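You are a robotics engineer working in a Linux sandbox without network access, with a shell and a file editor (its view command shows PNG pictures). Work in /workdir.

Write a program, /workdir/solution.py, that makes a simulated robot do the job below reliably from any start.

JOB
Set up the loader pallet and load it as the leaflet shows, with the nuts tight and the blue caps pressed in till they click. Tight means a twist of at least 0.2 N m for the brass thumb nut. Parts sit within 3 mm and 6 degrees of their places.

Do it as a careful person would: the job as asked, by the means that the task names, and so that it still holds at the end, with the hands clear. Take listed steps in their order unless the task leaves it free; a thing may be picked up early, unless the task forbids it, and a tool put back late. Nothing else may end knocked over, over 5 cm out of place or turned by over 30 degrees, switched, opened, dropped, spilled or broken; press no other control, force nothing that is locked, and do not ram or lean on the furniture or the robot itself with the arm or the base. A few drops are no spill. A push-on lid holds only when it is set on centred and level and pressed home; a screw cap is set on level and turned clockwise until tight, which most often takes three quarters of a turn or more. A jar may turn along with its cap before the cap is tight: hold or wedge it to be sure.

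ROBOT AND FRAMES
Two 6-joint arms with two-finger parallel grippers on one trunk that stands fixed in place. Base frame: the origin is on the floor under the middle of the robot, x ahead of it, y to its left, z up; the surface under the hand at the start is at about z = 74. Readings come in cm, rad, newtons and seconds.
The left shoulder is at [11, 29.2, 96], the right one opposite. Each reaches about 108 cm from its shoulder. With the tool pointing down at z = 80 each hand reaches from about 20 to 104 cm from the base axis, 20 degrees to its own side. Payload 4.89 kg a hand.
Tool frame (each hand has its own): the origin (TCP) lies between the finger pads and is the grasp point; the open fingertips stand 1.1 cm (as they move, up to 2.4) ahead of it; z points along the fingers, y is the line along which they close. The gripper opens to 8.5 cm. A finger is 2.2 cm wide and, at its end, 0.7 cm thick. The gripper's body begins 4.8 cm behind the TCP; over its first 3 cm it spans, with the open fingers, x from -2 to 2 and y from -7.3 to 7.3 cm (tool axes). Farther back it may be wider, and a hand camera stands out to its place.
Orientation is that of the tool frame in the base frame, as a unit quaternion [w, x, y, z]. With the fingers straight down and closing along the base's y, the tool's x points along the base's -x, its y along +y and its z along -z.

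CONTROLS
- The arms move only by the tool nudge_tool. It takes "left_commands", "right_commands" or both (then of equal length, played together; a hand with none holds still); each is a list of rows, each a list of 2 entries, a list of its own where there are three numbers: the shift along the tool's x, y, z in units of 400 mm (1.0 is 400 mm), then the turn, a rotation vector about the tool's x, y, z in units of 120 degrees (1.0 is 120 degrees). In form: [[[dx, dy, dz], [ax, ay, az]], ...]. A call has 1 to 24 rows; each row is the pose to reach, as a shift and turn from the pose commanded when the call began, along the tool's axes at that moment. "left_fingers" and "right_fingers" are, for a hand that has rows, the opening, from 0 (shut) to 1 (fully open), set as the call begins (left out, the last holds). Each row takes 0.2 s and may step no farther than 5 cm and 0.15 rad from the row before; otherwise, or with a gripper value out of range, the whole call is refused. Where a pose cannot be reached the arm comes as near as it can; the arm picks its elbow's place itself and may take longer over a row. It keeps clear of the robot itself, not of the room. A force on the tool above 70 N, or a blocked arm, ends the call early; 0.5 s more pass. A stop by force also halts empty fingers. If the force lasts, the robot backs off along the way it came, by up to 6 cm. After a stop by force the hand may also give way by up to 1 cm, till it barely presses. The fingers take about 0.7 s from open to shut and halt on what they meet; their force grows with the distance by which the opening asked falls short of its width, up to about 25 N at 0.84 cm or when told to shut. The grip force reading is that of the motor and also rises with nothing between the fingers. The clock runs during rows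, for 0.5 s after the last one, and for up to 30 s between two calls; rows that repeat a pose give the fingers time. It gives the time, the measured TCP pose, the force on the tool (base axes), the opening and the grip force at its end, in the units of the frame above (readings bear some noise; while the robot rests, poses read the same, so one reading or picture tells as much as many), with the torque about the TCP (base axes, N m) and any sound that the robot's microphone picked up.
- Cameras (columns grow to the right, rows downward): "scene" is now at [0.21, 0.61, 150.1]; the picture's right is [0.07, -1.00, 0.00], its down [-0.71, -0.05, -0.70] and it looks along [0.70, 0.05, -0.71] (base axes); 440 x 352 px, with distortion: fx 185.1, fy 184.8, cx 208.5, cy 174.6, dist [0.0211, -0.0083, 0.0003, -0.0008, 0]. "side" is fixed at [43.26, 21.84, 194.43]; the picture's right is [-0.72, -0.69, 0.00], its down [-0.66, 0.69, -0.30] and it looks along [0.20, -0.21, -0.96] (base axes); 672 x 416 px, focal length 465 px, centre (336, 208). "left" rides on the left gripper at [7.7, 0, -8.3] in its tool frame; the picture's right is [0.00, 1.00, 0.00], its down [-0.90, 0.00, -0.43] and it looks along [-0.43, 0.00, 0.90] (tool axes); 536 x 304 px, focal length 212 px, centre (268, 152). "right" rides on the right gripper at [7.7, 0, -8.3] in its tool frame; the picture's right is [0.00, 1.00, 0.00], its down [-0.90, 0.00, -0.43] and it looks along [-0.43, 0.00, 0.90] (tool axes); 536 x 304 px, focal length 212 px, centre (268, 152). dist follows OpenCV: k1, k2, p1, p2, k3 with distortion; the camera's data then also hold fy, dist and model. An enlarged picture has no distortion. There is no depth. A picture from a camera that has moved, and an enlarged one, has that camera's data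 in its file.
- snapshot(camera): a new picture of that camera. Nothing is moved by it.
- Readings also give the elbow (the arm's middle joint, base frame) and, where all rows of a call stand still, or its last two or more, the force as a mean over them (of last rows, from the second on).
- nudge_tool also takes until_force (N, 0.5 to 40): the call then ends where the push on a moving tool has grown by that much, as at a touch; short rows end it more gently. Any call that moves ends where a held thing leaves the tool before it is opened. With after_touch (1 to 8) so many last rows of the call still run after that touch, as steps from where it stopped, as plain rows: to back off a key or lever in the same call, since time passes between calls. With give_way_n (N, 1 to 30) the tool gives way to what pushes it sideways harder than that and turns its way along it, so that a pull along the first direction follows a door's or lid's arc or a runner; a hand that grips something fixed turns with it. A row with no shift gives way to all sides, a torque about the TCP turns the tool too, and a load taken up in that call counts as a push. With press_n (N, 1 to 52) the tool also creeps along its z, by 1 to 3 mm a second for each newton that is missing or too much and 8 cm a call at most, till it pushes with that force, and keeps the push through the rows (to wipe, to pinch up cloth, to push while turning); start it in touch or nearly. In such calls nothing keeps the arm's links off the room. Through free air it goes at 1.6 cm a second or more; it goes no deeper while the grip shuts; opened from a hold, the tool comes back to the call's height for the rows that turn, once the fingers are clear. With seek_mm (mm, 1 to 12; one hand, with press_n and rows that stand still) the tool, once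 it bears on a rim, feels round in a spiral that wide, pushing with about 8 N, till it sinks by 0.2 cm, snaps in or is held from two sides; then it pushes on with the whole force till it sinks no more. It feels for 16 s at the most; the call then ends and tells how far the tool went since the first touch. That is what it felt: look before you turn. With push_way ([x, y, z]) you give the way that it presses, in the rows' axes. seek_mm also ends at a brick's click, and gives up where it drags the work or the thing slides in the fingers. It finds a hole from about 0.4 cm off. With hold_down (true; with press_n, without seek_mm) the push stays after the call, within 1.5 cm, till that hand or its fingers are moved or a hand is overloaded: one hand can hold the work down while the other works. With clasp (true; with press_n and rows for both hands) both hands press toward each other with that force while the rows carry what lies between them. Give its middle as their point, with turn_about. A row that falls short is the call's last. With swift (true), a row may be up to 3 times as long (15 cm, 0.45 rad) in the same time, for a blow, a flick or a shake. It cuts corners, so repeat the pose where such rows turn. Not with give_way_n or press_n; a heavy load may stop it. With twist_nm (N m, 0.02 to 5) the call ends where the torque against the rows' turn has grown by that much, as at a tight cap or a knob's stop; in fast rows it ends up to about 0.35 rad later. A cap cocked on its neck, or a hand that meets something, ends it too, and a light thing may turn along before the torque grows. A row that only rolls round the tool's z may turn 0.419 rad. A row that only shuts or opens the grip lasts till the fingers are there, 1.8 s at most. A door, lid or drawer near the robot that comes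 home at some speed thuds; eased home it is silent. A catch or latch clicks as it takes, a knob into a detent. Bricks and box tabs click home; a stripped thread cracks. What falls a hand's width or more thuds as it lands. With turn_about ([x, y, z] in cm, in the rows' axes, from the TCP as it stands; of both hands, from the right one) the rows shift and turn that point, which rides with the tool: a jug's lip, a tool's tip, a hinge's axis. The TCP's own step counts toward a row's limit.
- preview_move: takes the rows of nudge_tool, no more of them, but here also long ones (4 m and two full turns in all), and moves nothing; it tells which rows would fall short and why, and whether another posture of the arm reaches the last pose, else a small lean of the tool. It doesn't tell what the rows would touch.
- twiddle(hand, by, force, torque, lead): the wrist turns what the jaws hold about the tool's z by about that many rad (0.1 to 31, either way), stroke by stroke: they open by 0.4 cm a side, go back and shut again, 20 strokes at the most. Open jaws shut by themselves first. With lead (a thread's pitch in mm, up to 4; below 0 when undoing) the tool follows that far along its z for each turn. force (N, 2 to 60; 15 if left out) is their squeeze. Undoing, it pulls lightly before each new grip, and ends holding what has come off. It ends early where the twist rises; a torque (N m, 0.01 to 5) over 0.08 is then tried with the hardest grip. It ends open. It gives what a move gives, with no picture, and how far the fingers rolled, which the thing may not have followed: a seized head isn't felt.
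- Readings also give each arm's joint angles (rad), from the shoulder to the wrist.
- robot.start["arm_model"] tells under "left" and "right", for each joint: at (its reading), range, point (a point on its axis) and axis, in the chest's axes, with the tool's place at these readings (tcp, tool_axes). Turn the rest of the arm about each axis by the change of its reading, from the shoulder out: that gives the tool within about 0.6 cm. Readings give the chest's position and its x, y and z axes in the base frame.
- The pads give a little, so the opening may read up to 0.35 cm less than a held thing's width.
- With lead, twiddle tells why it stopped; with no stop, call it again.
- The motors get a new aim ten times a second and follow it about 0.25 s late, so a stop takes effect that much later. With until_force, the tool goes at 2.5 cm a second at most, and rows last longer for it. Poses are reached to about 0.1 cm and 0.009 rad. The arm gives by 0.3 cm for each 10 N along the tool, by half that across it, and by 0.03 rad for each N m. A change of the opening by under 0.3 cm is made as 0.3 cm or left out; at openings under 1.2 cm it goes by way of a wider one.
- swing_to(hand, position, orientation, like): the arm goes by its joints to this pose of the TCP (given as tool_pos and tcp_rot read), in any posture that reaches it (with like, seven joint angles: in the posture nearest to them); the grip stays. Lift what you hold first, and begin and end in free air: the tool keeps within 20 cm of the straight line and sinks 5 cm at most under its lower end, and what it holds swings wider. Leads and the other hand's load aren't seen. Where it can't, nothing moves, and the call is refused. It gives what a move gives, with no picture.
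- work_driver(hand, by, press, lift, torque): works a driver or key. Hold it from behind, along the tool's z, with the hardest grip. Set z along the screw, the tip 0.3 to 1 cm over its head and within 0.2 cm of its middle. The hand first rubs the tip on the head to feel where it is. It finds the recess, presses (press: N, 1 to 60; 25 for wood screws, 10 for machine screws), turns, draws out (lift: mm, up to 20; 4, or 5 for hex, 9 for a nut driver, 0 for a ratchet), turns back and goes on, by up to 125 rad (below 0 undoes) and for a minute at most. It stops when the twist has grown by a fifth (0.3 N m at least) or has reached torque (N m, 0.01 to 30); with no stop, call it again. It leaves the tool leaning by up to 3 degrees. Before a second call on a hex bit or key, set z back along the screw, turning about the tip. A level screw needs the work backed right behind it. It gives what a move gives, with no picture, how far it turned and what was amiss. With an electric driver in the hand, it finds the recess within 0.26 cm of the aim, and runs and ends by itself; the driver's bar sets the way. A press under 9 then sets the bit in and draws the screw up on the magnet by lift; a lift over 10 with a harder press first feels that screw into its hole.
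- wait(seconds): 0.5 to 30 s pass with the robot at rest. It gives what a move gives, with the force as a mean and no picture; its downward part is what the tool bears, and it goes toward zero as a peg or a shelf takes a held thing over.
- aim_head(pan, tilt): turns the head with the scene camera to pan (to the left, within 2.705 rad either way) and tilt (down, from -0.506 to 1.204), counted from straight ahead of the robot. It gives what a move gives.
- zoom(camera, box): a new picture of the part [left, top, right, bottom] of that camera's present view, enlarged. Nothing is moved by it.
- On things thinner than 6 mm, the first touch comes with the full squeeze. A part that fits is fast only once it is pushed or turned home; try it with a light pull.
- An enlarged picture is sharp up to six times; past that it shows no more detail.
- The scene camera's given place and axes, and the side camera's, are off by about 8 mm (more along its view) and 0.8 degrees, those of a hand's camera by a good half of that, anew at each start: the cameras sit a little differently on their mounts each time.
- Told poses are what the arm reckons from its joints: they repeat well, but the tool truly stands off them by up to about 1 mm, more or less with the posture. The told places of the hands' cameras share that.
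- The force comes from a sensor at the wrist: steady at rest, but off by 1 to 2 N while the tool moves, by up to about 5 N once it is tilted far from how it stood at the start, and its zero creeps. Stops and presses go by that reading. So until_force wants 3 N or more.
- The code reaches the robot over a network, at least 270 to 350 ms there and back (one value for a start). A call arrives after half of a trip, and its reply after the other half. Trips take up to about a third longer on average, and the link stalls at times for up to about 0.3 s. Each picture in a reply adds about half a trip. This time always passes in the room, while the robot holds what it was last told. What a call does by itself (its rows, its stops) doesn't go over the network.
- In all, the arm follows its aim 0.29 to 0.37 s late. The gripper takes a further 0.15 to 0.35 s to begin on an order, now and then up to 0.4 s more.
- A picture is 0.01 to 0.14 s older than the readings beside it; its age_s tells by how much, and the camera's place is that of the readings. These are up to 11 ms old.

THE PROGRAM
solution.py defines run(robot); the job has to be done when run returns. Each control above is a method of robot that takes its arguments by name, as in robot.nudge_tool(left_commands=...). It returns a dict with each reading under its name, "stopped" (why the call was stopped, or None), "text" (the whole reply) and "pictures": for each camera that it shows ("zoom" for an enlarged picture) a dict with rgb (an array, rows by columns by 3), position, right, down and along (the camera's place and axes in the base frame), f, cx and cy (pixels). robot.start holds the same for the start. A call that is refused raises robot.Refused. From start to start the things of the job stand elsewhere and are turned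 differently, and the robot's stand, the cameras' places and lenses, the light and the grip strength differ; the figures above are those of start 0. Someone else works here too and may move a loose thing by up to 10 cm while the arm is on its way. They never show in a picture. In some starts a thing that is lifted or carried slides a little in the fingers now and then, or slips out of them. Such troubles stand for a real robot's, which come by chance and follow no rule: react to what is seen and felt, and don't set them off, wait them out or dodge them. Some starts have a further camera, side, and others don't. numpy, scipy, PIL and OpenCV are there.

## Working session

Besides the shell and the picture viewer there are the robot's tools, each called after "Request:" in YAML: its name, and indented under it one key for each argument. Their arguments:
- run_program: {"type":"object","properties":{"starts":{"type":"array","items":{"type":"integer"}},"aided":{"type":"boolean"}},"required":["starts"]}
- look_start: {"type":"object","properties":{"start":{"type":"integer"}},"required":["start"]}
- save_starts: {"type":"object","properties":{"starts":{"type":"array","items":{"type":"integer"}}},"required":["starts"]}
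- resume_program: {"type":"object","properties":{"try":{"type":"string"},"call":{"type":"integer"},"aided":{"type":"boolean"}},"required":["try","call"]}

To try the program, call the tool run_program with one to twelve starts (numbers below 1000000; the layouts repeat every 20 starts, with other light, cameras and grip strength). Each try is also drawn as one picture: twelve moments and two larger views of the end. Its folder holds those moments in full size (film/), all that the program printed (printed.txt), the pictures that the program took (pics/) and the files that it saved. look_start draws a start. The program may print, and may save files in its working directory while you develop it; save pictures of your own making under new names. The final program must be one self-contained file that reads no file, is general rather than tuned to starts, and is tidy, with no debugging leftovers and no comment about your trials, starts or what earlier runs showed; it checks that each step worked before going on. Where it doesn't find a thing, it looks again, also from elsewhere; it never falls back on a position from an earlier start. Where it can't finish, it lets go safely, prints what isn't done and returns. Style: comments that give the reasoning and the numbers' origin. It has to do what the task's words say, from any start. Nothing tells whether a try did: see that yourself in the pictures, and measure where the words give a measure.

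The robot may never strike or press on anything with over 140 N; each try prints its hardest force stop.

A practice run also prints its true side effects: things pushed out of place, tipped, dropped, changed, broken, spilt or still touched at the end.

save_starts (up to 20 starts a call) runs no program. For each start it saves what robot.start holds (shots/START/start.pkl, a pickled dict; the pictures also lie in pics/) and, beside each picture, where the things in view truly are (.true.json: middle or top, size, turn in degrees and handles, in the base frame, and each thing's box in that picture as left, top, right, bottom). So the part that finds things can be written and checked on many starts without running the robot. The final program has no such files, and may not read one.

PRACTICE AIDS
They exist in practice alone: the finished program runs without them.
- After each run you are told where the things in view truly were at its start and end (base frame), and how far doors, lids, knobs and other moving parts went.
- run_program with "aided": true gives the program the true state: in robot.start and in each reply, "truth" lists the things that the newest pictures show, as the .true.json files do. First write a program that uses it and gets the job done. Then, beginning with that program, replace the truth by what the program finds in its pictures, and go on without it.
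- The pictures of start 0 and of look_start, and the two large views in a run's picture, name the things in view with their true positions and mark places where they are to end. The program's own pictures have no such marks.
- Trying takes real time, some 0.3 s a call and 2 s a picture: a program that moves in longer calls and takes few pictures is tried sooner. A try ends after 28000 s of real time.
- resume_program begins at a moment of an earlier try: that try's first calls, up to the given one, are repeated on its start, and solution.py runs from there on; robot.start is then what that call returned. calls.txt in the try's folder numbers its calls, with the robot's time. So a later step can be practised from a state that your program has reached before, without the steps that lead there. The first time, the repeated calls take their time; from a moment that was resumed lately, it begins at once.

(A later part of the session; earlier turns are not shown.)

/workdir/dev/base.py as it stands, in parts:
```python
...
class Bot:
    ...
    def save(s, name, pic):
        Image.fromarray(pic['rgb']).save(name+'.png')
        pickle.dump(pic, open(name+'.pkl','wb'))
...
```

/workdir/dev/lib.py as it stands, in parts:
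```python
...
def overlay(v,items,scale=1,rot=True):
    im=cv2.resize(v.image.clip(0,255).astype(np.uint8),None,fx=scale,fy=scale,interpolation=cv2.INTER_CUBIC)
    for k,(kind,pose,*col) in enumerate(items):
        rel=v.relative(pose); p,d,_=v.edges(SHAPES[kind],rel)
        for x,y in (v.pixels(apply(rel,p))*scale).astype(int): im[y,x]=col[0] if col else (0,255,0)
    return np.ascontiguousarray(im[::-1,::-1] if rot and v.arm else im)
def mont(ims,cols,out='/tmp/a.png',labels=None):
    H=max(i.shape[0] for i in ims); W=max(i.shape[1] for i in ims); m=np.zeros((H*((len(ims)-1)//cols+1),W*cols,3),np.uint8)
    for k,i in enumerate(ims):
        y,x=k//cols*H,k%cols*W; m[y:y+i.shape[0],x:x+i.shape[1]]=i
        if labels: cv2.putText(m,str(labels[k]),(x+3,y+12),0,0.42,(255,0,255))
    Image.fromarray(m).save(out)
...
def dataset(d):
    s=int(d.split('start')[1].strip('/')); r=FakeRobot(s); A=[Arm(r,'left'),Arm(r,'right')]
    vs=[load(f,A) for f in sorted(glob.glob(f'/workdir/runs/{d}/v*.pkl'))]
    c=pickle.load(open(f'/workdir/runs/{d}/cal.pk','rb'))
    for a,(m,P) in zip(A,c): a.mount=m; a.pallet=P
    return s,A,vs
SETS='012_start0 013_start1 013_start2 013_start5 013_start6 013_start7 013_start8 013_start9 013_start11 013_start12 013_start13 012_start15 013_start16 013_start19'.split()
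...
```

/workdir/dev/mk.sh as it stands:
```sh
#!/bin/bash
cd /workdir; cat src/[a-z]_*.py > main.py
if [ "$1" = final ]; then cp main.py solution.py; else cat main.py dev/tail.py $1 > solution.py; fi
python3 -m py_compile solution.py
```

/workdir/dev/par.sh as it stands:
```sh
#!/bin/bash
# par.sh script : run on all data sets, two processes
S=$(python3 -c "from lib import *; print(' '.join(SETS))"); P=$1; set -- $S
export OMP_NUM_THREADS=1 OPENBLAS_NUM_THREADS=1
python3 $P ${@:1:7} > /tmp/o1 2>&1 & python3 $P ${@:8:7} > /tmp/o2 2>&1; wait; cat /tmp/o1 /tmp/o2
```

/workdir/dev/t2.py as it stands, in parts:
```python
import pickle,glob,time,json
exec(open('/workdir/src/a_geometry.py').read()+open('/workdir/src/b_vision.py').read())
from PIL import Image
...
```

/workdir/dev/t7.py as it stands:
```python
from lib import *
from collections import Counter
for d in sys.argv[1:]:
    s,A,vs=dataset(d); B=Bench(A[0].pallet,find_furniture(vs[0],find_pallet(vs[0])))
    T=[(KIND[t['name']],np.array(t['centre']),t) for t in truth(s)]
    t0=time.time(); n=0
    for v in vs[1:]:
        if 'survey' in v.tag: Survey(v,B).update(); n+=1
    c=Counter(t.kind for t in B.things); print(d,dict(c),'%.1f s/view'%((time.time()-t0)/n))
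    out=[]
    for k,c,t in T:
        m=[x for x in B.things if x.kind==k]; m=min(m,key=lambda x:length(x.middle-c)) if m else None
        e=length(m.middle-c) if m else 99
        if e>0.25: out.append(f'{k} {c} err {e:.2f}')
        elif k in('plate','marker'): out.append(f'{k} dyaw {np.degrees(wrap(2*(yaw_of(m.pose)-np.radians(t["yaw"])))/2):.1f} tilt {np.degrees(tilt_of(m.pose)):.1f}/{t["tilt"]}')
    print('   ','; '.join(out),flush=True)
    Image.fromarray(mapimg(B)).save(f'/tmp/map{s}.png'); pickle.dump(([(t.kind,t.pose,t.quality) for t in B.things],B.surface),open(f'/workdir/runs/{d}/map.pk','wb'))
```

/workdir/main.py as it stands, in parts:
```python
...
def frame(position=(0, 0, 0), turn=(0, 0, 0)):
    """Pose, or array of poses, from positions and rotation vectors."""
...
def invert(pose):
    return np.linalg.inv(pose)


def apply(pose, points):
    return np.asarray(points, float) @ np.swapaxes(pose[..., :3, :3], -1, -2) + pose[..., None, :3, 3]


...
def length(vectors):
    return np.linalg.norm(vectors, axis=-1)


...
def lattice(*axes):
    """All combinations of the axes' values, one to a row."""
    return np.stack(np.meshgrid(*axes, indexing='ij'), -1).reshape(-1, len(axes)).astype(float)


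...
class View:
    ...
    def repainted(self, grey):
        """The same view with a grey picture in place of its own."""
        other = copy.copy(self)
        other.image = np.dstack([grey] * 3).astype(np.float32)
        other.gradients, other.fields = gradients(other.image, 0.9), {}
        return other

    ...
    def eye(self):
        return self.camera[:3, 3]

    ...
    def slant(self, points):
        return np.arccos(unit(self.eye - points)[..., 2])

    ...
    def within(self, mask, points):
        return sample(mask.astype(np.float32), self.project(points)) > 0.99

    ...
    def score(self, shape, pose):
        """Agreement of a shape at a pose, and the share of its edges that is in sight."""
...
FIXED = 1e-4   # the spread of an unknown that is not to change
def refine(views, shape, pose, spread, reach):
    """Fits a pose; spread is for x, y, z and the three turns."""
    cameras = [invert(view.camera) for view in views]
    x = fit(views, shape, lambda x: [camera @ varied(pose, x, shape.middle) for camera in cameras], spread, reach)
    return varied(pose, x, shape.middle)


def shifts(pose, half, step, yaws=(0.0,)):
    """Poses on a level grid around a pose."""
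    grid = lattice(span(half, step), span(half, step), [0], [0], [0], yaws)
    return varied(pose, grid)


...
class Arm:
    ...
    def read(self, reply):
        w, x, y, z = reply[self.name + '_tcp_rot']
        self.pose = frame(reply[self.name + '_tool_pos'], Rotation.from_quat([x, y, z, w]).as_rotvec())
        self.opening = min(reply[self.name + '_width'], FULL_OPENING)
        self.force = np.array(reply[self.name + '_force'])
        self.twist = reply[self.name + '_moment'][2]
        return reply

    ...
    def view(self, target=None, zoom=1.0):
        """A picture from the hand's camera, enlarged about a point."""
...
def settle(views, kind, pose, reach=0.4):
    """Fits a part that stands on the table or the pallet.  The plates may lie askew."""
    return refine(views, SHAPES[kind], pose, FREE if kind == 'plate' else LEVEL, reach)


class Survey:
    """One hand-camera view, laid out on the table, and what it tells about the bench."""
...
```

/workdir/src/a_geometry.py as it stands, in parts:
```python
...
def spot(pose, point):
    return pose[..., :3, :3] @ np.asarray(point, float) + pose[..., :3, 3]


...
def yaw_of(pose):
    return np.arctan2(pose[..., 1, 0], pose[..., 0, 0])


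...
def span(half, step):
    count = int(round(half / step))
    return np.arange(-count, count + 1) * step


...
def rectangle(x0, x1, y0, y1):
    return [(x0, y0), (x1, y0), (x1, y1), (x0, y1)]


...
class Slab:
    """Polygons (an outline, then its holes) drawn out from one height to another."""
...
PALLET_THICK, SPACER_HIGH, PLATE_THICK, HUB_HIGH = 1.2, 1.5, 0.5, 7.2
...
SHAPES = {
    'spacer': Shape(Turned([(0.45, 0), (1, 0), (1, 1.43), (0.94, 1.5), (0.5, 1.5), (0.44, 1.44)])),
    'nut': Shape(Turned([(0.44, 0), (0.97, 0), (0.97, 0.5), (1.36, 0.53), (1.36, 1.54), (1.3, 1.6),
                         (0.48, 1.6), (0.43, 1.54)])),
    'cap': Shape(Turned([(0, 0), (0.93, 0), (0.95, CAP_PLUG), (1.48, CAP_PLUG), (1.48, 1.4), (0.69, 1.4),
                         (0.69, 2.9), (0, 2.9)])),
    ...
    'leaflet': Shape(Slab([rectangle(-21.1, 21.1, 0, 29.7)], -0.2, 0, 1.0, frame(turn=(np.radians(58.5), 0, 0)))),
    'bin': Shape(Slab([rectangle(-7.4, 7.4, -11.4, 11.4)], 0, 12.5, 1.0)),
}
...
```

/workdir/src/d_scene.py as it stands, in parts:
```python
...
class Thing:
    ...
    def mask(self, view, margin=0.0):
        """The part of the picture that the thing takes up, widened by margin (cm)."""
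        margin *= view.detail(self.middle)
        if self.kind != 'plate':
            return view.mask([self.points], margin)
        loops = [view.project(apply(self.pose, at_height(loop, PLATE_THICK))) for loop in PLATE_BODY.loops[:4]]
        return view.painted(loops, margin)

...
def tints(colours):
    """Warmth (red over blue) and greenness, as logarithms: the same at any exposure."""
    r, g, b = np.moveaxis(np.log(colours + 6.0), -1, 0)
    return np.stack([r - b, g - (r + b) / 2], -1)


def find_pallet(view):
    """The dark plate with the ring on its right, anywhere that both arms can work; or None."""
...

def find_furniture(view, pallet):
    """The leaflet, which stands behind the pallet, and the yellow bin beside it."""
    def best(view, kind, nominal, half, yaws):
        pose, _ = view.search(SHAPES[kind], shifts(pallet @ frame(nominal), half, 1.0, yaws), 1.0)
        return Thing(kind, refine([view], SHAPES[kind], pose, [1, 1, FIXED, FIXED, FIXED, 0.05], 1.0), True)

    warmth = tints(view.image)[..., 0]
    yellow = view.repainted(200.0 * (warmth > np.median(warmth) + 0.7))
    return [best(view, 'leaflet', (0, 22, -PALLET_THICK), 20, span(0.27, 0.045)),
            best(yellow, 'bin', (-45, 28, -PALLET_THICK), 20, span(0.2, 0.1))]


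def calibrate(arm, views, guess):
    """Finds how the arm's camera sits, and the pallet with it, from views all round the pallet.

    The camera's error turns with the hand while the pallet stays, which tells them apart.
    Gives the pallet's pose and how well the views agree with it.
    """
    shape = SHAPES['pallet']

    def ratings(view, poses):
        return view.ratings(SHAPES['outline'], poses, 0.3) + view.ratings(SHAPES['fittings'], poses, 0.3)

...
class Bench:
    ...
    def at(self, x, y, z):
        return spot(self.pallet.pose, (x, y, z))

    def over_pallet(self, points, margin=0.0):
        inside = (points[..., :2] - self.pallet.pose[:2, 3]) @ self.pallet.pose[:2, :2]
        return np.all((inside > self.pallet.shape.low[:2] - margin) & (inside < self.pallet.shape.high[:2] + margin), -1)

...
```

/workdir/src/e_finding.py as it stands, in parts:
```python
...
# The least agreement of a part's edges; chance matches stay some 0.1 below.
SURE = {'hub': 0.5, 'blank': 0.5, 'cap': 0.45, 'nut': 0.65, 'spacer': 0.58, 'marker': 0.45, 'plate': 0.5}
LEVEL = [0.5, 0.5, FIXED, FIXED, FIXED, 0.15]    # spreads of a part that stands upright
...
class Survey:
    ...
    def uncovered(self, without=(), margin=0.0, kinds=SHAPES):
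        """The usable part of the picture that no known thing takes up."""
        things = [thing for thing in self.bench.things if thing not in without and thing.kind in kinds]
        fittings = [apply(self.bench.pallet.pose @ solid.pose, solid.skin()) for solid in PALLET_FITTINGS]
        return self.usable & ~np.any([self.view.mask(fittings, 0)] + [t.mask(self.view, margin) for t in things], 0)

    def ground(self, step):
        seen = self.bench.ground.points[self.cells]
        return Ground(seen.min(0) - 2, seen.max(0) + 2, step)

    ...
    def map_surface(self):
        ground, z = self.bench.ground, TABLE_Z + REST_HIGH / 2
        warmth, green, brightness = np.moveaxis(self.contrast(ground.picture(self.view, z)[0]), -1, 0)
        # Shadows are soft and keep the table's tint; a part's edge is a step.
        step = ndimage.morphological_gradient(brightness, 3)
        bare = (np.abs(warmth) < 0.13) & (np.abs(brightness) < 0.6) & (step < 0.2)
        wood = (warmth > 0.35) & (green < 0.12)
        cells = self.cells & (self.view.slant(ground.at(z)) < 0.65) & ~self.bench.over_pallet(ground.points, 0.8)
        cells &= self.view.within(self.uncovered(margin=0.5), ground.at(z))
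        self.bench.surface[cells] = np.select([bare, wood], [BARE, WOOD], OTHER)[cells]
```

```bash
cd /workdir/dev && sed -i 's/if 'survey' in v.tag: Survey/if 'survey' in v.tag: Survey/' t7.py && python3 - <<'E'
s=open('t7.py').read()
s=s.replace("for d in sys.argv[1:]:","""_e=Survey.enter
def enter(self,kind,pose):
    t=_e(self,kind,pose)
    if t and kind=='plate':
        e=min(length(c-t.middle) for k,c,_ in T if k=='plate'); L.append((e<1.5,*np.round(self.view.score(t.shape,settle([self.view],kind,pose)),2).tolist()))
    return t
Survey.enter=enter
for d in sys.argv[1:]:
    L=[]""").replace("    out=[]\n","    out=[]; print('    true',sorted(l[1:] for l in L if l[0])[:5],'false',sorted(l[1:] for l in L if not l[0])[::-1])\n").replace("elif k in('plate','marker')","elif 0")
open('t7.py','w').write(s)
E
./par.sh t7.py; python3 -c "
from lib import *
mont([np.array(Image.open('/tmp/map%s.png'%d.split('start')[1])) for d in SETS],3,labels=SETS)"
```

```text
012_start0 {'plate': 4, 'cap': 3, 'nut': 4, 'spacer': 3, 'blank': 3, 'hub': 3, 'marker': 1} 1.3 s/view
    true [(0.77, 0.88), (0.8, 0.85), (0.83, 0.7), (0.84, 0.67), (0.89, 0.77)] false [(0.59, 0.68), (0.54, 0.77)]
    spacer [61.1 35.8 74.7] err 9.90
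013_start1 {'plate': 2, 'hub': 3, 'nut': 4, 'spacer': 4, 'blank': 3, 'marker': 1, 'cap': 3} 1.2 s/view
    true [(0.77, 0.68), (0.83, 0.99), (0.84, 0.78), (0.85, 1.0), (0.86, 1.0)] false []
    
013_start2 {'plate': 4, 'blank': 3, 'cap': 3, 'nut': 4, 'spacer': 4, 'hub': 3, 'marker': 1} 1.4 s/view
    true [(0.82, 0.74), (0.82, 0.83), (0.84, 0.87), (0.87, 0.9), (0.89, 1.0)] false [(0.57, 0.68), (0.53, 0.8)]
    plate [52.8 14.6 76.1] err 0.27; plate [ 56.4 -27.   76.5] err 0.29
013_start5 {'plate': 3, 'cap': 3, 'spacer': 4, 'marker': 1, 'blank': 3, 'nut': 4, 'hub': 3} 1.4 s/view
    true [(0.81, 0.83), (0.82, 0.68), (0.83, 0.81), (0.84, 0.75), (0.85, 0.75)] false [(0.57, 0.62)]
    
013_start6 {'plate': 3, 'hub': 3, 'cap': 3, 'nut': 4, 'spacer': 4, 'blank': 3, 'marker': 1} 1.5 s/view
    true [(0.81, 0.74), (0.85, 0.72), (0.86, 0.7), (0.87, 0.88), (0.89, 1.0)] false [(0.58, 0.66), (0.53, 0.76)]
    plate [58.6 12.2 76.5] err 0.30
013_start7 {'plate': 3, 'cap': 3, 'nut': 4, 'spacer': 3, 'blank': 3, 'hub': 3, 'marker': 1} 1.4 s/view
    true [(0.81, 0.81), (0.82, 0.65), (0.83, 0.9), (0.84, 1.0), (0.85, 0.62)] false [(0.61, 0.65)]
    spacer [48.2 25.8 74.8] err 38.94; plate [ 50.5 -32.3  76.5] err 0.31
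013_start8 {'plate': 2, 'cap': 3, 'nut': 4, 'blank': 3, 'spacer': 4, 'hub': 3, 'marker': 1} 1.3 s/view
    true [(0.82, 0.69), (0.83, 0.96), (0.84, 0.98), (0.85, 0.64), (0.87, 1.0)] false []
    
013_start9 {'plate': 2, 'blank': 3, 'cap': 3, 'nut': 4, 'spacer': 4, 'marker': 1, 'hub': 3} 1.4 s/view
    true [(0.8, 0.83), (0.84, 0.61), (0.84, 0.72), (0.84, 0.99), (0.88, 0.79)] false []
    
013_start11 {'plate': 3, 'hub': 3, 'cap': 3, 'nut': 4, 'spacer': 4, 'blank': 3, 'marker': 1} 1.3 s/view
    true [(0.78, 1.0), (0.84, 0.65), (0.85, 0.83), (0.85, 1.0), (0.85, 1.0)] false [(0.51, 0.81)]
    plate [45.5 24.9 76. ] err 0.25
013_start12 {'plate': 3, 'nut': 4, 'spacer': 4, 'blank': 3, 'cap': 3, 'hub': 3, 'marker': 1} 1.4 s/view
    true [(0.84, 0.73), (0.84, 0.9), (0.85, 0.8), (0.86, 0.81), (0.86, 0.83)] false [(0.51, 0.79)]
    
013_start13 {'plate': 4, 'hub': 3, 'nut': 4, 'spacer': 4, 'blank': 3, 'cap': 3, 'marker': 1} 1.5 s/view
    true [(0.81, 0.68), (0.82, 0.71), (0.82, 0.72), (0.86, 0.87), (0.88, 0.91)] false [(0.56, 0.68), (0.56, 0.65), (0.54, 0.62)]
    plate [50.9 19.5 76.5] err 0.28
012_start15 {'plate': 3, 'cap': 3, 'nut': 4, 'spacer': 4, 'marker': 1, 'blank': 3, 'hub': 3} 1.4 s/view
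    true [(0.82, 1.0), (0.83, 0.66), (0.85, 0.78), (0.85, 0.97), (0.89, 1.0)] false [(0.55, 0.61)]
    plate [59.4  7.  76.5] err 0.25
013_start16 {'plate': 2, 'blank': 3, 'cap': 3, 'nut': 4, 'spacer': 4, 'marker': 1, 'hub': 3} 1.4 s/view
    true [(0.78, 0.65), (0.79, 0.85), (0.8, 0.83), (0.81, 0.65), (0.83, 0.69)] false []
    plate [ 56.6 -19.4  76.3] err 0.29
013_start19 {'plate': 2, 'hub': 3, 'nut': 4, 'spacer': 4, 'blank': 3, 'cap': 3, 'marker': 1} 1.4 s/view
    true [(0.81, 0.65), (0.83, 0.74), (0.86, 0.62), (0.86, 0.75), (0.87, 0.72)] false []
    plate [45.7 14.5 76.5] err 0.30
```

View /tmp/a.png

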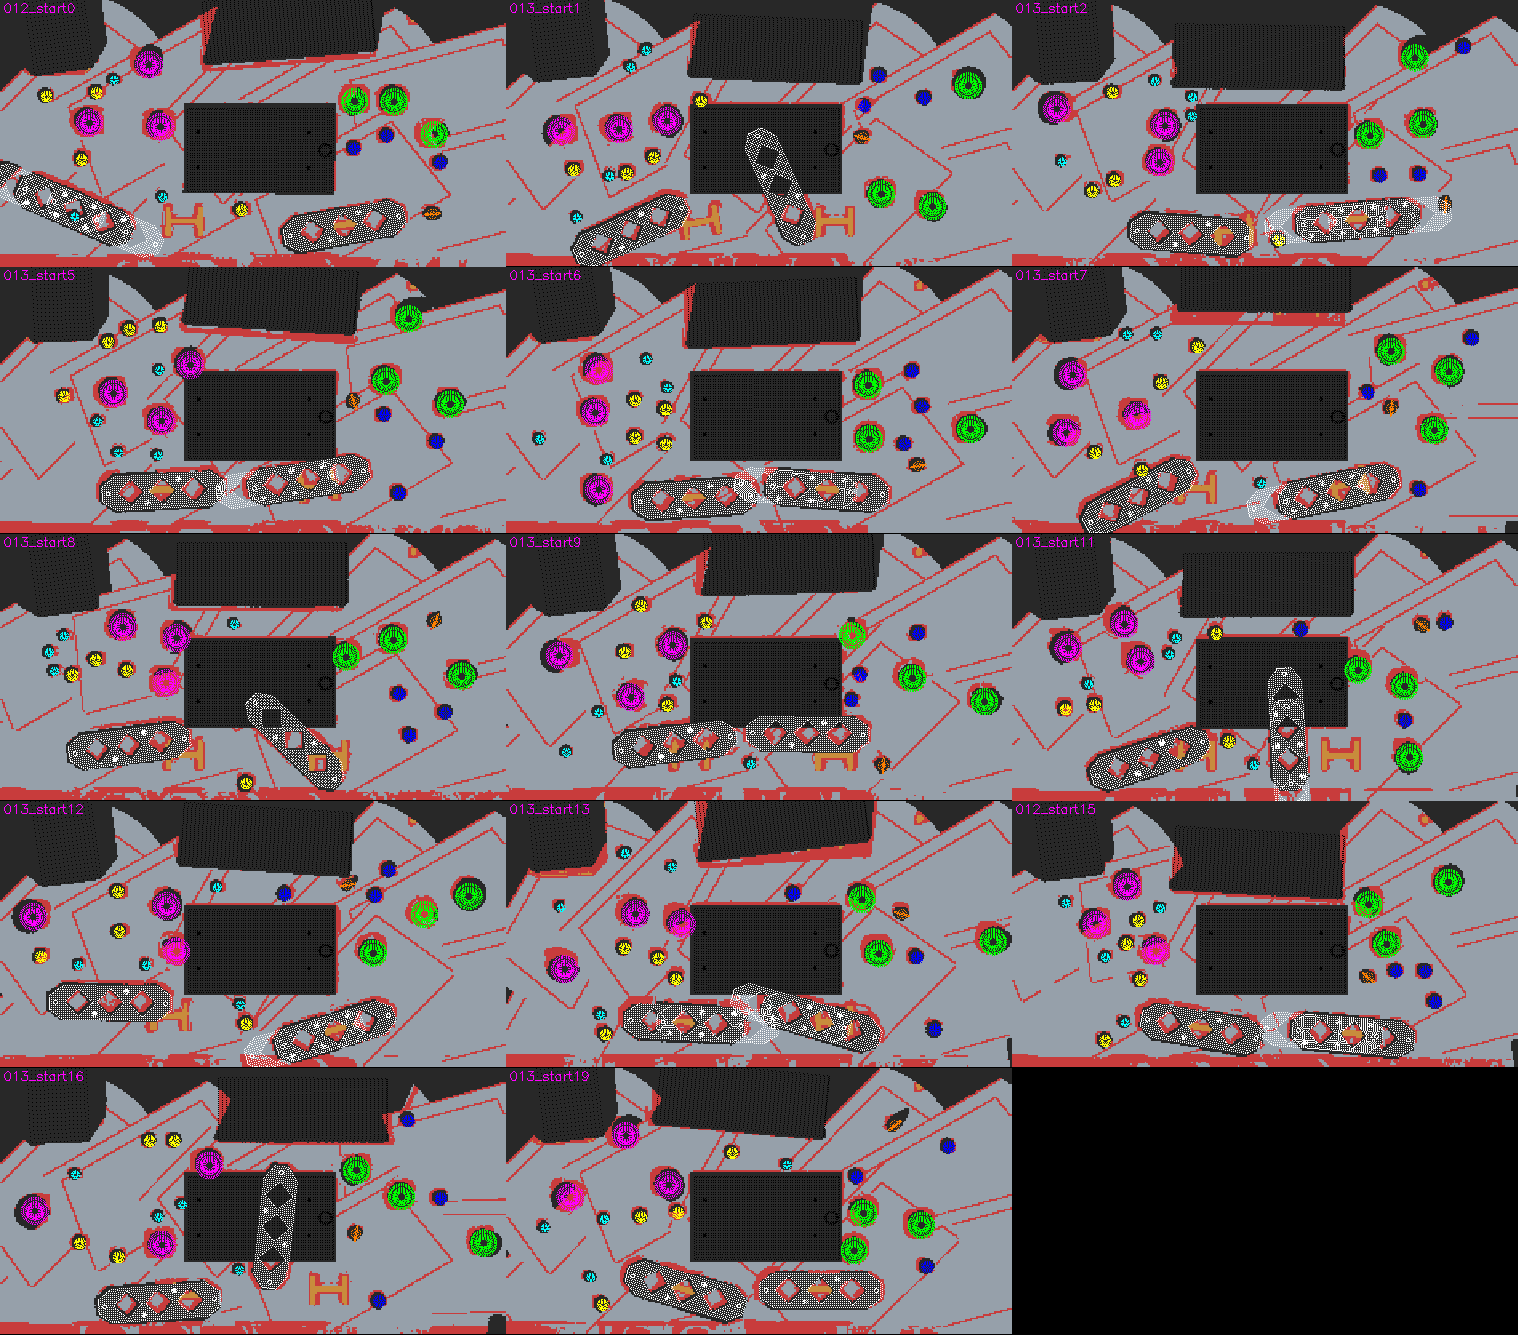

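```bash
cd /workdir && python3 - <<'E'
s=open('src/e_finding.py').read()
s=s.replace("'marker': 0.45, 'plate': 0.5}","'marker': 0.45, 'plate': 0.68}")
s=s.replace("        cells = self.cells & (self.view.slant(ground.at(z)) < 0.65) & ~self.bench.over_pallet(ground.points, 0.8)\n        cells &= self.view.within(self.uncovered(margin=0.5), ground.at(z))\n",
"        cells = ndimage.binary_erosion(self.view.within(self.uncovered(margin=0.2), ground.at(z)), np.ones((3, 3)))\n        cells &= (self.view.slant(ground.at(z)) < 0.65) & ~self.bench.over_pallet(ground.points, 0.8)\n")
open('src/e_finding.py','w').write(s)
E
dev/mk.sh; cd dev; python3 -c "
from lib import *
ims=[]
for d in ('012_start0','013_start5','013_start7','013_start13'):
    s,A,vs=dataset(d); P0=find_pallet(vs[0]); F=find_furniture(vs[0],P0); C=A[0].pallet@invert(P0); C[2,3]=0
    it=[(f.kind,C@f.pose) for f in F]
    ims+=[cv2.resize(overlay(vs[k],it,2),None,fx=.75,fy=.75,interpolation=cv2.INTER_AREA) for k in (2,16)]
mont(ims,2)
"
```

```text
(no output)
```

View /tmp/a.png

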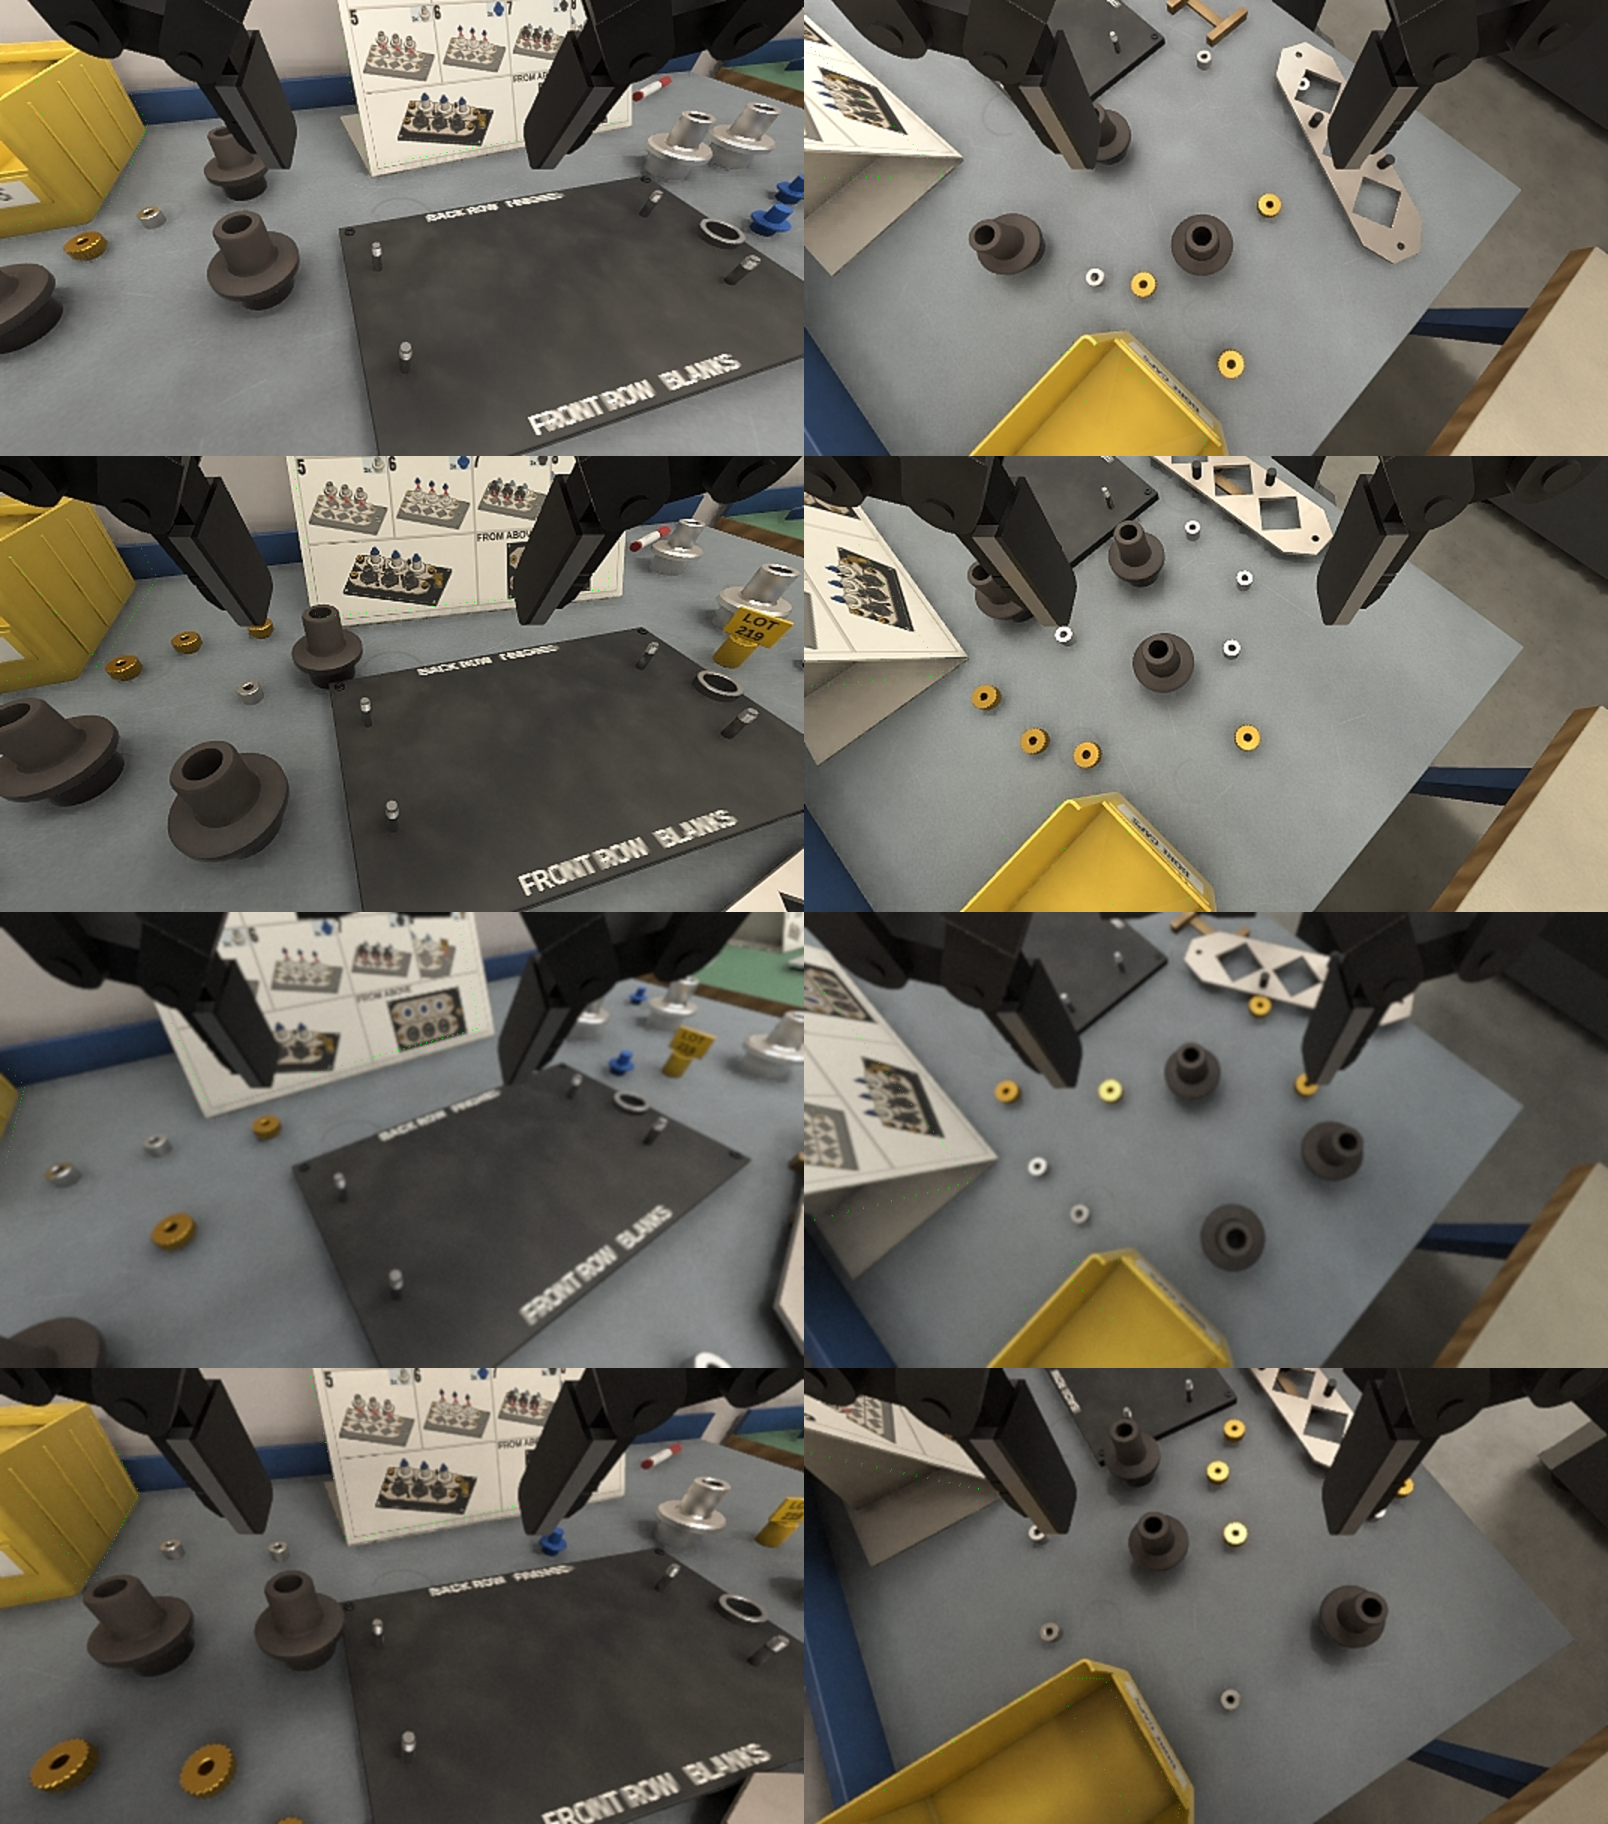

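```bash
cd /workdir/dev && cat > t10.py <<'E'
from lib import *
from scipy.optimize import minimize
D=[]
for d in ('013_start5','013_start7','013_start13','013_start16'):
    s,A,vs=dataset(d)
    for v in vs[1:20]:
        if v.focal>250: continue
        w=tints(v.image); y=(w[...,0]>np.median(w[...,0])+0.6)&(w[...,1]>np.median(w[...,1])+0.1); l,n=ndimage.label(y)
        if n==0: continue
        a=np.bincount(l.ravel())[1:]
        if a.max()<4000: continue
        m=ndimage.binary_fill_holes(l==a.argmax()+1); us=~v.mask([apply(v.tool,lattice(*b.T)) for b in v.fingers],8)
        D.append((v,A[0].pallet,m,us))
print(len(D))
def pts(p):
    u,vv,yaw,w,dp,h,lip,sl=p
    prof=[(-dp,0),(dp,0),(dp,h),(-dp+sl,h),(-dp,lip)]
    return apply(frame((u,vv,-1.2),(0,0,yaw/20)),[(x,y,z) for x in(-w,w) for y,z in prof])
def f(p): return sum(((v.mask([apply(P,pts(p))],0)^m)&us).sum() for v,P,m,us in D)/len(D)
p0=np.array([-49,30,0,7.4,11.4,12.5,6,5.])
r=minimize(f,p0,method='Nelder-Mead',options=dict(initial_simplex=np.vstack([p0,p0+np.eye(8)*1.0]),maxfev=900)); print(r.x,r.fun,f(p0))
ims=[]
for v,P,m,us in D[:12]:
    im=v.image.clip(0,255).astype(np.uint8); k=v.mask([apply(P,pts(r.x))],0); im[k^ndimage.binary_erosion(k)]=(255,0,0); ims.append(im[::-1,::-1])
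mont(ims,4)
E
python3 t10.py
```

```text
8
[-49.27  30.36   1.57   7.29  10.82  13.21   7.3    1.65] 497.125 1045.75
```

View /tmp/a.png

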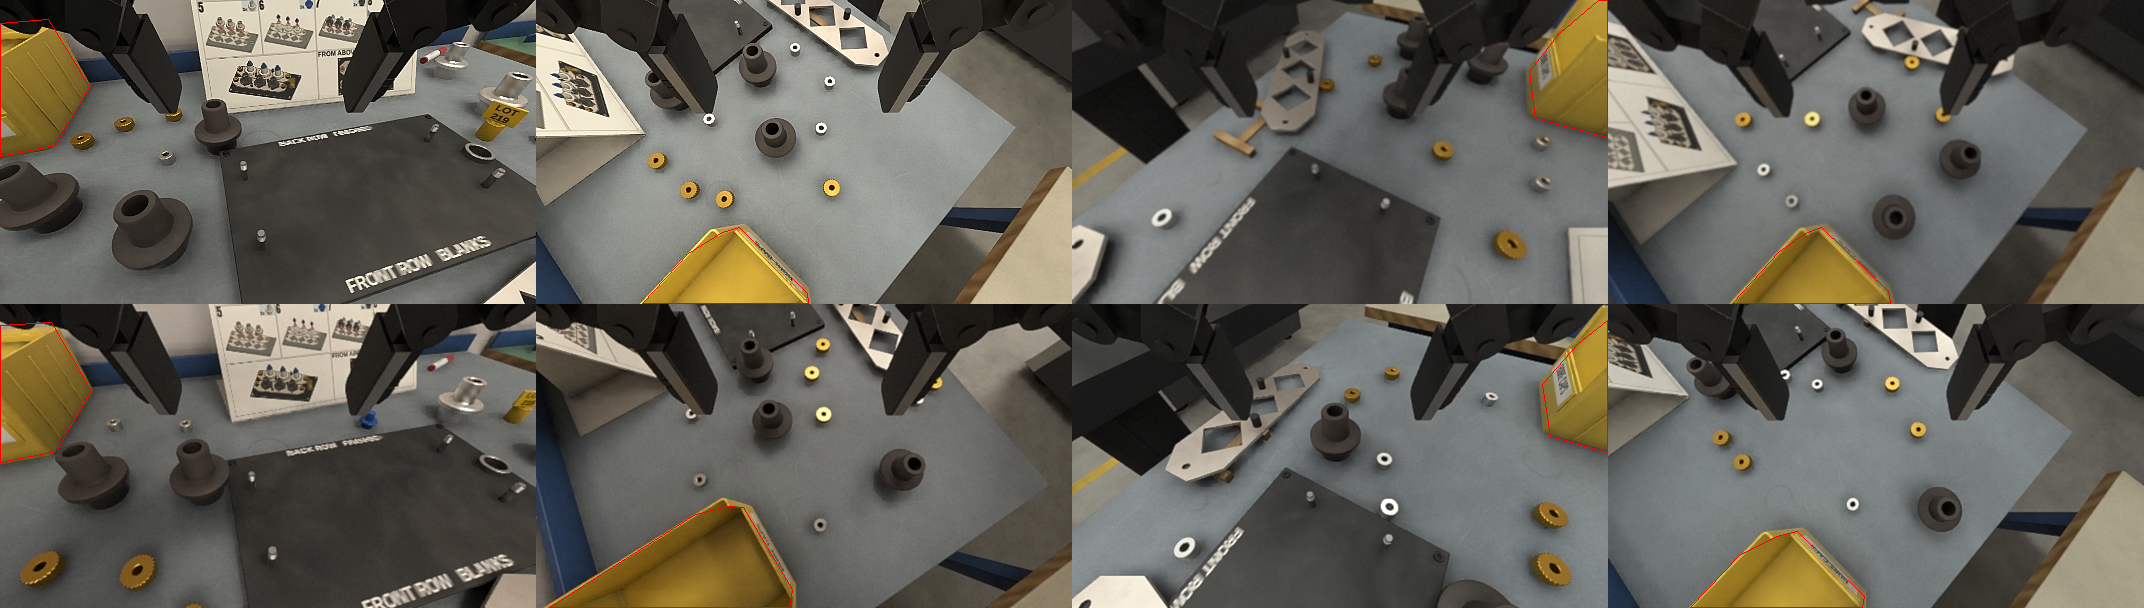

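```bash
cd /workdir && python3 - <<'E'
s=open('src/d_scene.py').read()
old=s[s.index("def find_furniture("):s.index("def calibrate(")]
new='''def locate(kind, views, guess, half, step, turn):
    """The leaflet or the bin, by its silhouette, within half (cm) and turn (rad) of a guess."""
    def silhouette(view):
        if kind == 'leaflet':   # without its printed lines
            return view.repainted(ndimage.grey_closing(view.image.min(2), 7))
        tint = tints(view.image) - np.median(tints(view.image), (0, 1))
        return view.repainted(200.0 * ndimage.binary_closing(np.all(tint > (0.6, 0.1), -1), iterations=3))

    shape, poses = SHAPES[kind], shifts(guess, half, step, span(turn, step / 20))
    shares = [view.score(shape, guess)[1] for view in views]
    views = [(silhouette(view), share) for view, share in zip(views, shares) if share > 0.1]
    if not views:
        return guess
    best = poses[sum(share * view.ratings(shape, poses, step) for view, share in views).argmax()]
    return refine([view for view, _ in views], shape, best, [1, 1, FIXED, FIXED, FIXED, 0.05], step)


def find_furniture(view, pallet):
    """The leaflet stands behind the pallet, and the yellow bin to the left of that."""
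    return [Thing(kind, locate(kind, [view], pallet @ frame((x, y, -PALLET_THICK)), 20, 1.0, 0.25), True)
            for kind, x, y in (('leaflet', 0, 22), ('bin', -45, 28))]


'''
s=s.replace(old,new)
open('src/d_scene.py','w').write(s)
s=open('src/a_geometry.py').read()
s=s.replace("Slab([rectangle(-7.4, 7.4, -11.4, 11.4)], 0, 12.5, 1.0)","Slab([rectangle(-7.4, 7.4, -11.2, 11.2)], 0, 12.8, 1.0)")
open('src/a_geometry.py','w').write(s)
E
dev/mk.sh; cd dev; cat > t10.py <<'E'
from lib import *
for d in sys.argv[1:]:
    s,A,vs=dataset(d); P0=find_pallet(vs[0]); t=time.time(); F=find_furniture(vs[0],P0); P=A[0].pallet; C=frame(P[:3,3]*[1,1,0]-P0[:3,3]*[1,1,0]); o=[]; t1=time.time()
    def f(p): return np.r_[spot(invert(P),p[:3,3])[:2],np.degrees(yaw_of(invert(P)@p))].round(1)
    W=[v for v in vs[1:] if v.focal<250]; it=[]
    for x in F:
        q=locate(x.kind,W,C@x.pose,3.5,0.5,0.1); o+=[x.kind,f(C@x.pose),f(q)]; it.append((x.kind,q,(255,0,0)))
    print(s,*o,round(t1-t,1),round(time.time()-t1,1))
    pickle.dump([(k,p) for k,p,_ in it],open(f'/workdir/runs/{d}/furn.pk','wb'))
    im=vs[2].image.clip(0,255).astype(np.uint8)
    for k,p,_ in it: m=vs[2].mask([apply(p,SHAPES[k].skin)],0); im[m^ndimage.binary_erosion(m)]=(255,0,0)
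    Image.fromarray(im[::-1,::-1][:170]).save(f'/tmp/f{s}.png')
E
./par.sh t10.py;  python3 -c "
from lib import *
mont([np.array(Image.open('/tmp/f%s.png'%d.split('start')[1])) for d in SETS],3,labels=SETS)"
```

```text
0 leaflet [ 9.4 23.4  5.3] [ 9.8 21.7  5.3] bin [-48.3  30.    6.4] [-49.4  30.3   4. ] 1.2 1.3
1 leaflet [ 4.1 19.5 -2.6] [ 4.3 19.  -0.8] bin [-48.7  30.1   4.3] [-49.2  30.5   3.9] 1.0 0.7
2 leaflet [-0.6 18.2 -0.8] [-1.7 18.1 -0.1] bin [-46.3  28.9   6.5] [-49.3  30.7   4.1] 0.6 0.7
5 leaflet [ 3.8 21.8 -4.3] [ 3.7 20.1 -4.4] bin [-48.5  31.1   6.2] [-49.6  30.5   3.6] 0.6 0.6
6 leaflet [ 3.  19.3  2.2] [ 3.1 17.7  1.6] bin [-48.2  29.8   6.6] [-49.5  31.    4.5] 0.6 0.7
7 leaflet [-1.4 26.8  0. ] [-1.5 23.3 -0.8] bin [-48.5  30.6   3.7] [-49.3  30.8   4.7] 0.6 0.7
8 leaflet [ 1.1 18.9  0.5] [ 1.1 18.4 -0.1] bin [-49.3  29.7   2.8] [-49.3  30.1   4.4] 0.8 0.9
9 leaflet [ 6.3 23.   1.6] [ 6.3 22.9  1.3] bin [-48.1  29.8   5. ] [-48.8  30.2   1.3] 1.0 1.0
11 leaflet [ 0.9 19.4  0.2] [ 1.1 18.4 -0.1] bin [-49.   30.1   5. ] [-49.   30.3   4.6] 0.7 0.7
12 leaflet [ 2.4 22.5 -3.3] [ 2.2 22.5 -3.1] bin [-47.1  30.6   1.6] [-49.5  30.2   5.7] 0.7 0.7
13 leaflet [ 6.9 24.1  3.5] [ 7.  22.4  4.3] bin [-49.1  31.6   3.1] [-49.1  30.7   2.8] 0.6 0.7
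15 leaflet [-1.6 14.5 -2.4] [-1.9 13.4 -3.3] bin [-48.4  29.6   3.2] [-49.5  30.7   5.2] 0.6 1.1
16 leaflet [13.3 20.1  0.1] [13.8 19.2  0.8] bin [-47.9  30.9   2.5] [-49.2  30.3   3.8] 0.7 0.8
19 leaflet [-6.  22.6 -5.4] [-5.8 21.6 -5.1] bin [-47.8  29.8   5.7] [-49.6  30.3   2.1] 0.7 0.6
```

View /tmp/a.png

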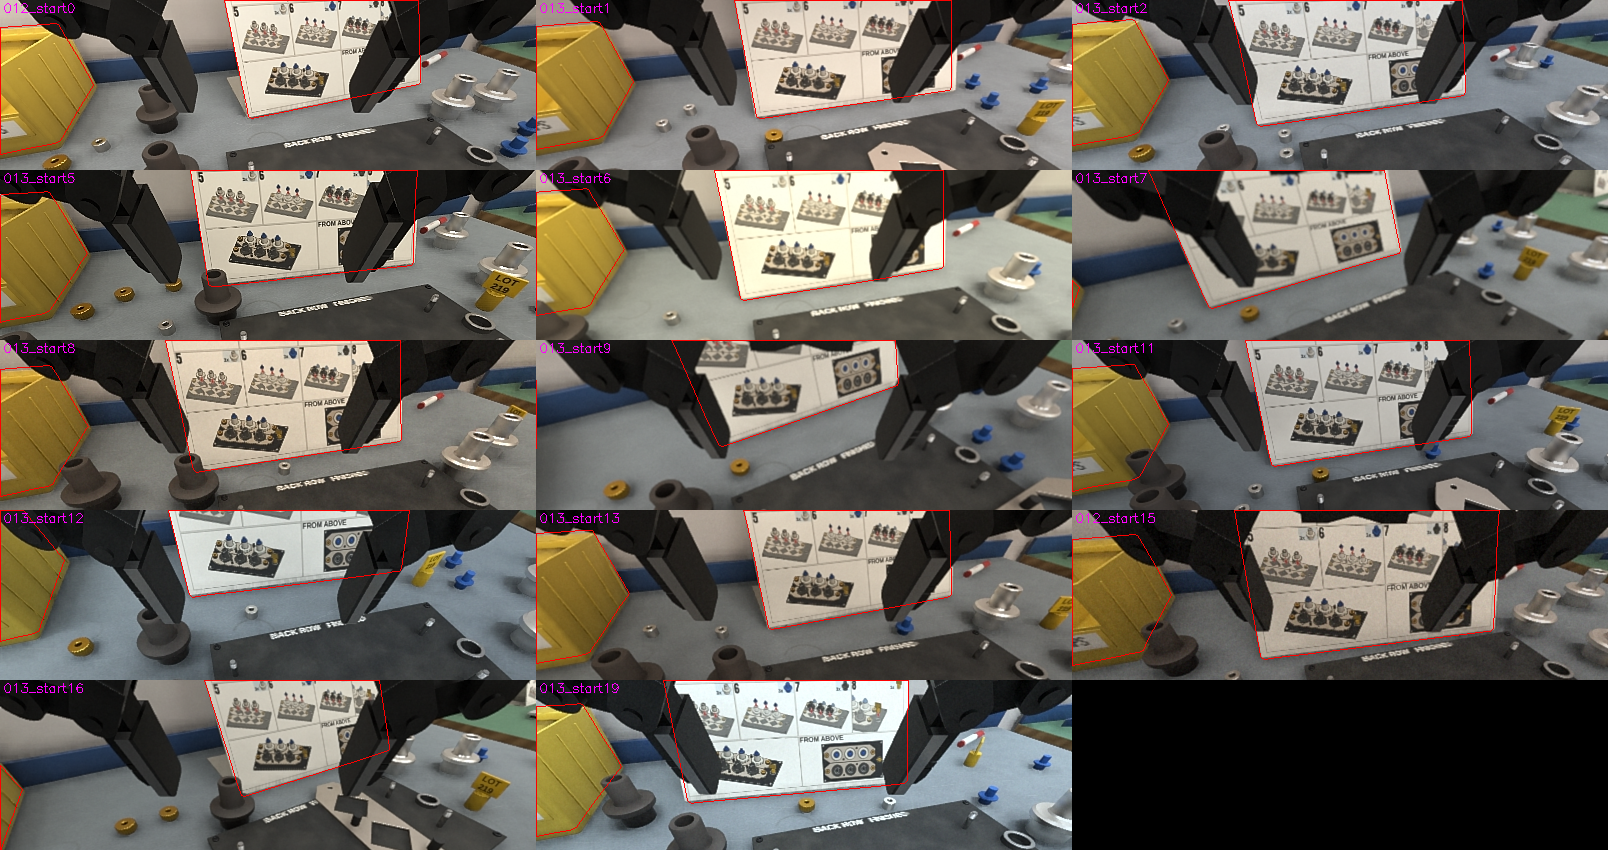

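```bash
cd /workdir && grep -n -i -E "twiddle|twist at|seek|felt|sank|snap|rolled" runs/00[789]_start3/printed.txt runs/01[01]_start3/printed.txt | cut -c1-420 | head -30; grep -n "twiddle" runs/00[789]_start3/solution.py runs/01[01]_start3/solution.py | cut -c1-200 | head
```

```text
runs/007_start3/printed.txt:20:seek 96.0 [68.33, 9.72, 77.94] F [1.1, 1.2, -0.3] M [-0.15, 0.07, 0.01] w 1.96 42.1 stopped in row 5 (left hand): it sank and bears again, or is held from two sides; the commanded pose is now the measured one ['the left tool went since the first touch: [-0.13, -0.04, -0.02]', 'stopped in row 5 (left hand): it sank and bears again, or is held from two sides; the commanded pose is now the
runs/007_start3/printed.txt:27:seek 130.0 [59.57, -17.86, 77.96] F [-0.5, 0.0, -0.5] M [0.01, 0.03, 0.01] w 2.0 42.0 stopped in row 5 (left hand): it sank and bears again, or is held from two sides; the commanded pose is now the measured one ['the left tool went since the first touch: [0.07, -0.09, 0.0]', 'stopped in row 5 (left hand): it sank and bears again, or is held from two sides; the commanded pose is now the 
runs/008_start3/printed.txt:4:tw 233.4 [59.6, 9.78, 80.76] F [0.2, 1.1, -0.7] M [-0.17, 0.02, 0.01] w 4.08 0.2 ['fingers rolled: 6.301', 'strokes: 4']
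runs/008_start3/printed.txt:6:tw 263.7 [59.63, 9.79, 80.67] F [-0.1, 0.7, -0.8] M [-0.1, -0.01, -0.01] w 4.08 0.1 ['fingers rolled: 6.301', 'strokes: 4']
runs/008_start3/printed.txt:8:tw 294.2 [59.6, 9.83, 80.57] F [0.9, 1.4, -0.6] M [-0.19, 0.12, 0.01] w 4.08 0.1 ['fingers rolled: 6.301', 'strokes: 4']
runs/008_start3/printed.txt:10:tw 324.6 [59.59, 9.84, 80.45] F [-0.1, 1.0, -1.0] M [-0.12, -0.02, 0.0] w 4.08 0.2 ['fingers rolled: 6.301', 'strokes: 4']
runs/008_start3/printed.txt:12:tw 354.4 [59.54, 9.86, 80.38] F [-0.1, 1.2, -0.4] M [-0.16, -0.03, 0.0] w 4.08 0.1 ['fingers rolled: 6.301', 'strokes: 4']
runs/008_start3/printed.txt:17:seek 380.6 [59.66, -17.8, 80.61] F [0.2, 0.9, 0.0] M [-0.07, 0.02, 0.01] w 2.68 41.2 ['the left tool went since the first touch: [0.01, -0.01, -0.04]', 'stopped in row 5 (left hand): it sank and bears again, or is held from two sides; the commanded pose is now the measured one']
runs/008_start3/printed.txt:18:tw 447.2 [59.49, -17.85, 80.27] F [0.6, 0.6, -1.2] M [-0.06, 0.09, -0.01] w 3.96 0.1 ['fingers rolled: 19.024', 'strokes: 7']
runs/008_start3/printed.txt:20:tw 510.9 [59.62, -17.86, 80.1] F [-0.6, 0.6, -0.6] M [-0.09, -0.08, -0.01] w 4.08 0.0 ['fingers rolled: 15.708', 'strokes: 6']
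runs/008_start3/printed.txt:22:tw 545.7 [59.54, -17.84, 80.08] F [-0.2, 1.2, -0.7] M [-0.15, -0.03, -0.02] w 4.08 0.1 ['fingers rolled: 3.159', 'strokes: 4', 'stopped: the twist at the wrist rose to the torque asked for']
runs/010_start3/printed.txt:5:push 643.3 [59.57, -3.95, 85.17] F [-2.1, -3.9, 17.7] M [0.02, -0.03, 0.04] w 1.4 41.8 ['heard: snap']
runs/008_start3/solution.py:107:            b.last=robot.twiddle(hand='left',by=6.3 if k==0 else 31,force=15,torque=0.3,lead=1.25); L.cmd=b.pose('left'); L.say('tw'); print(b.last['left_tcp_rot'], b.l
```

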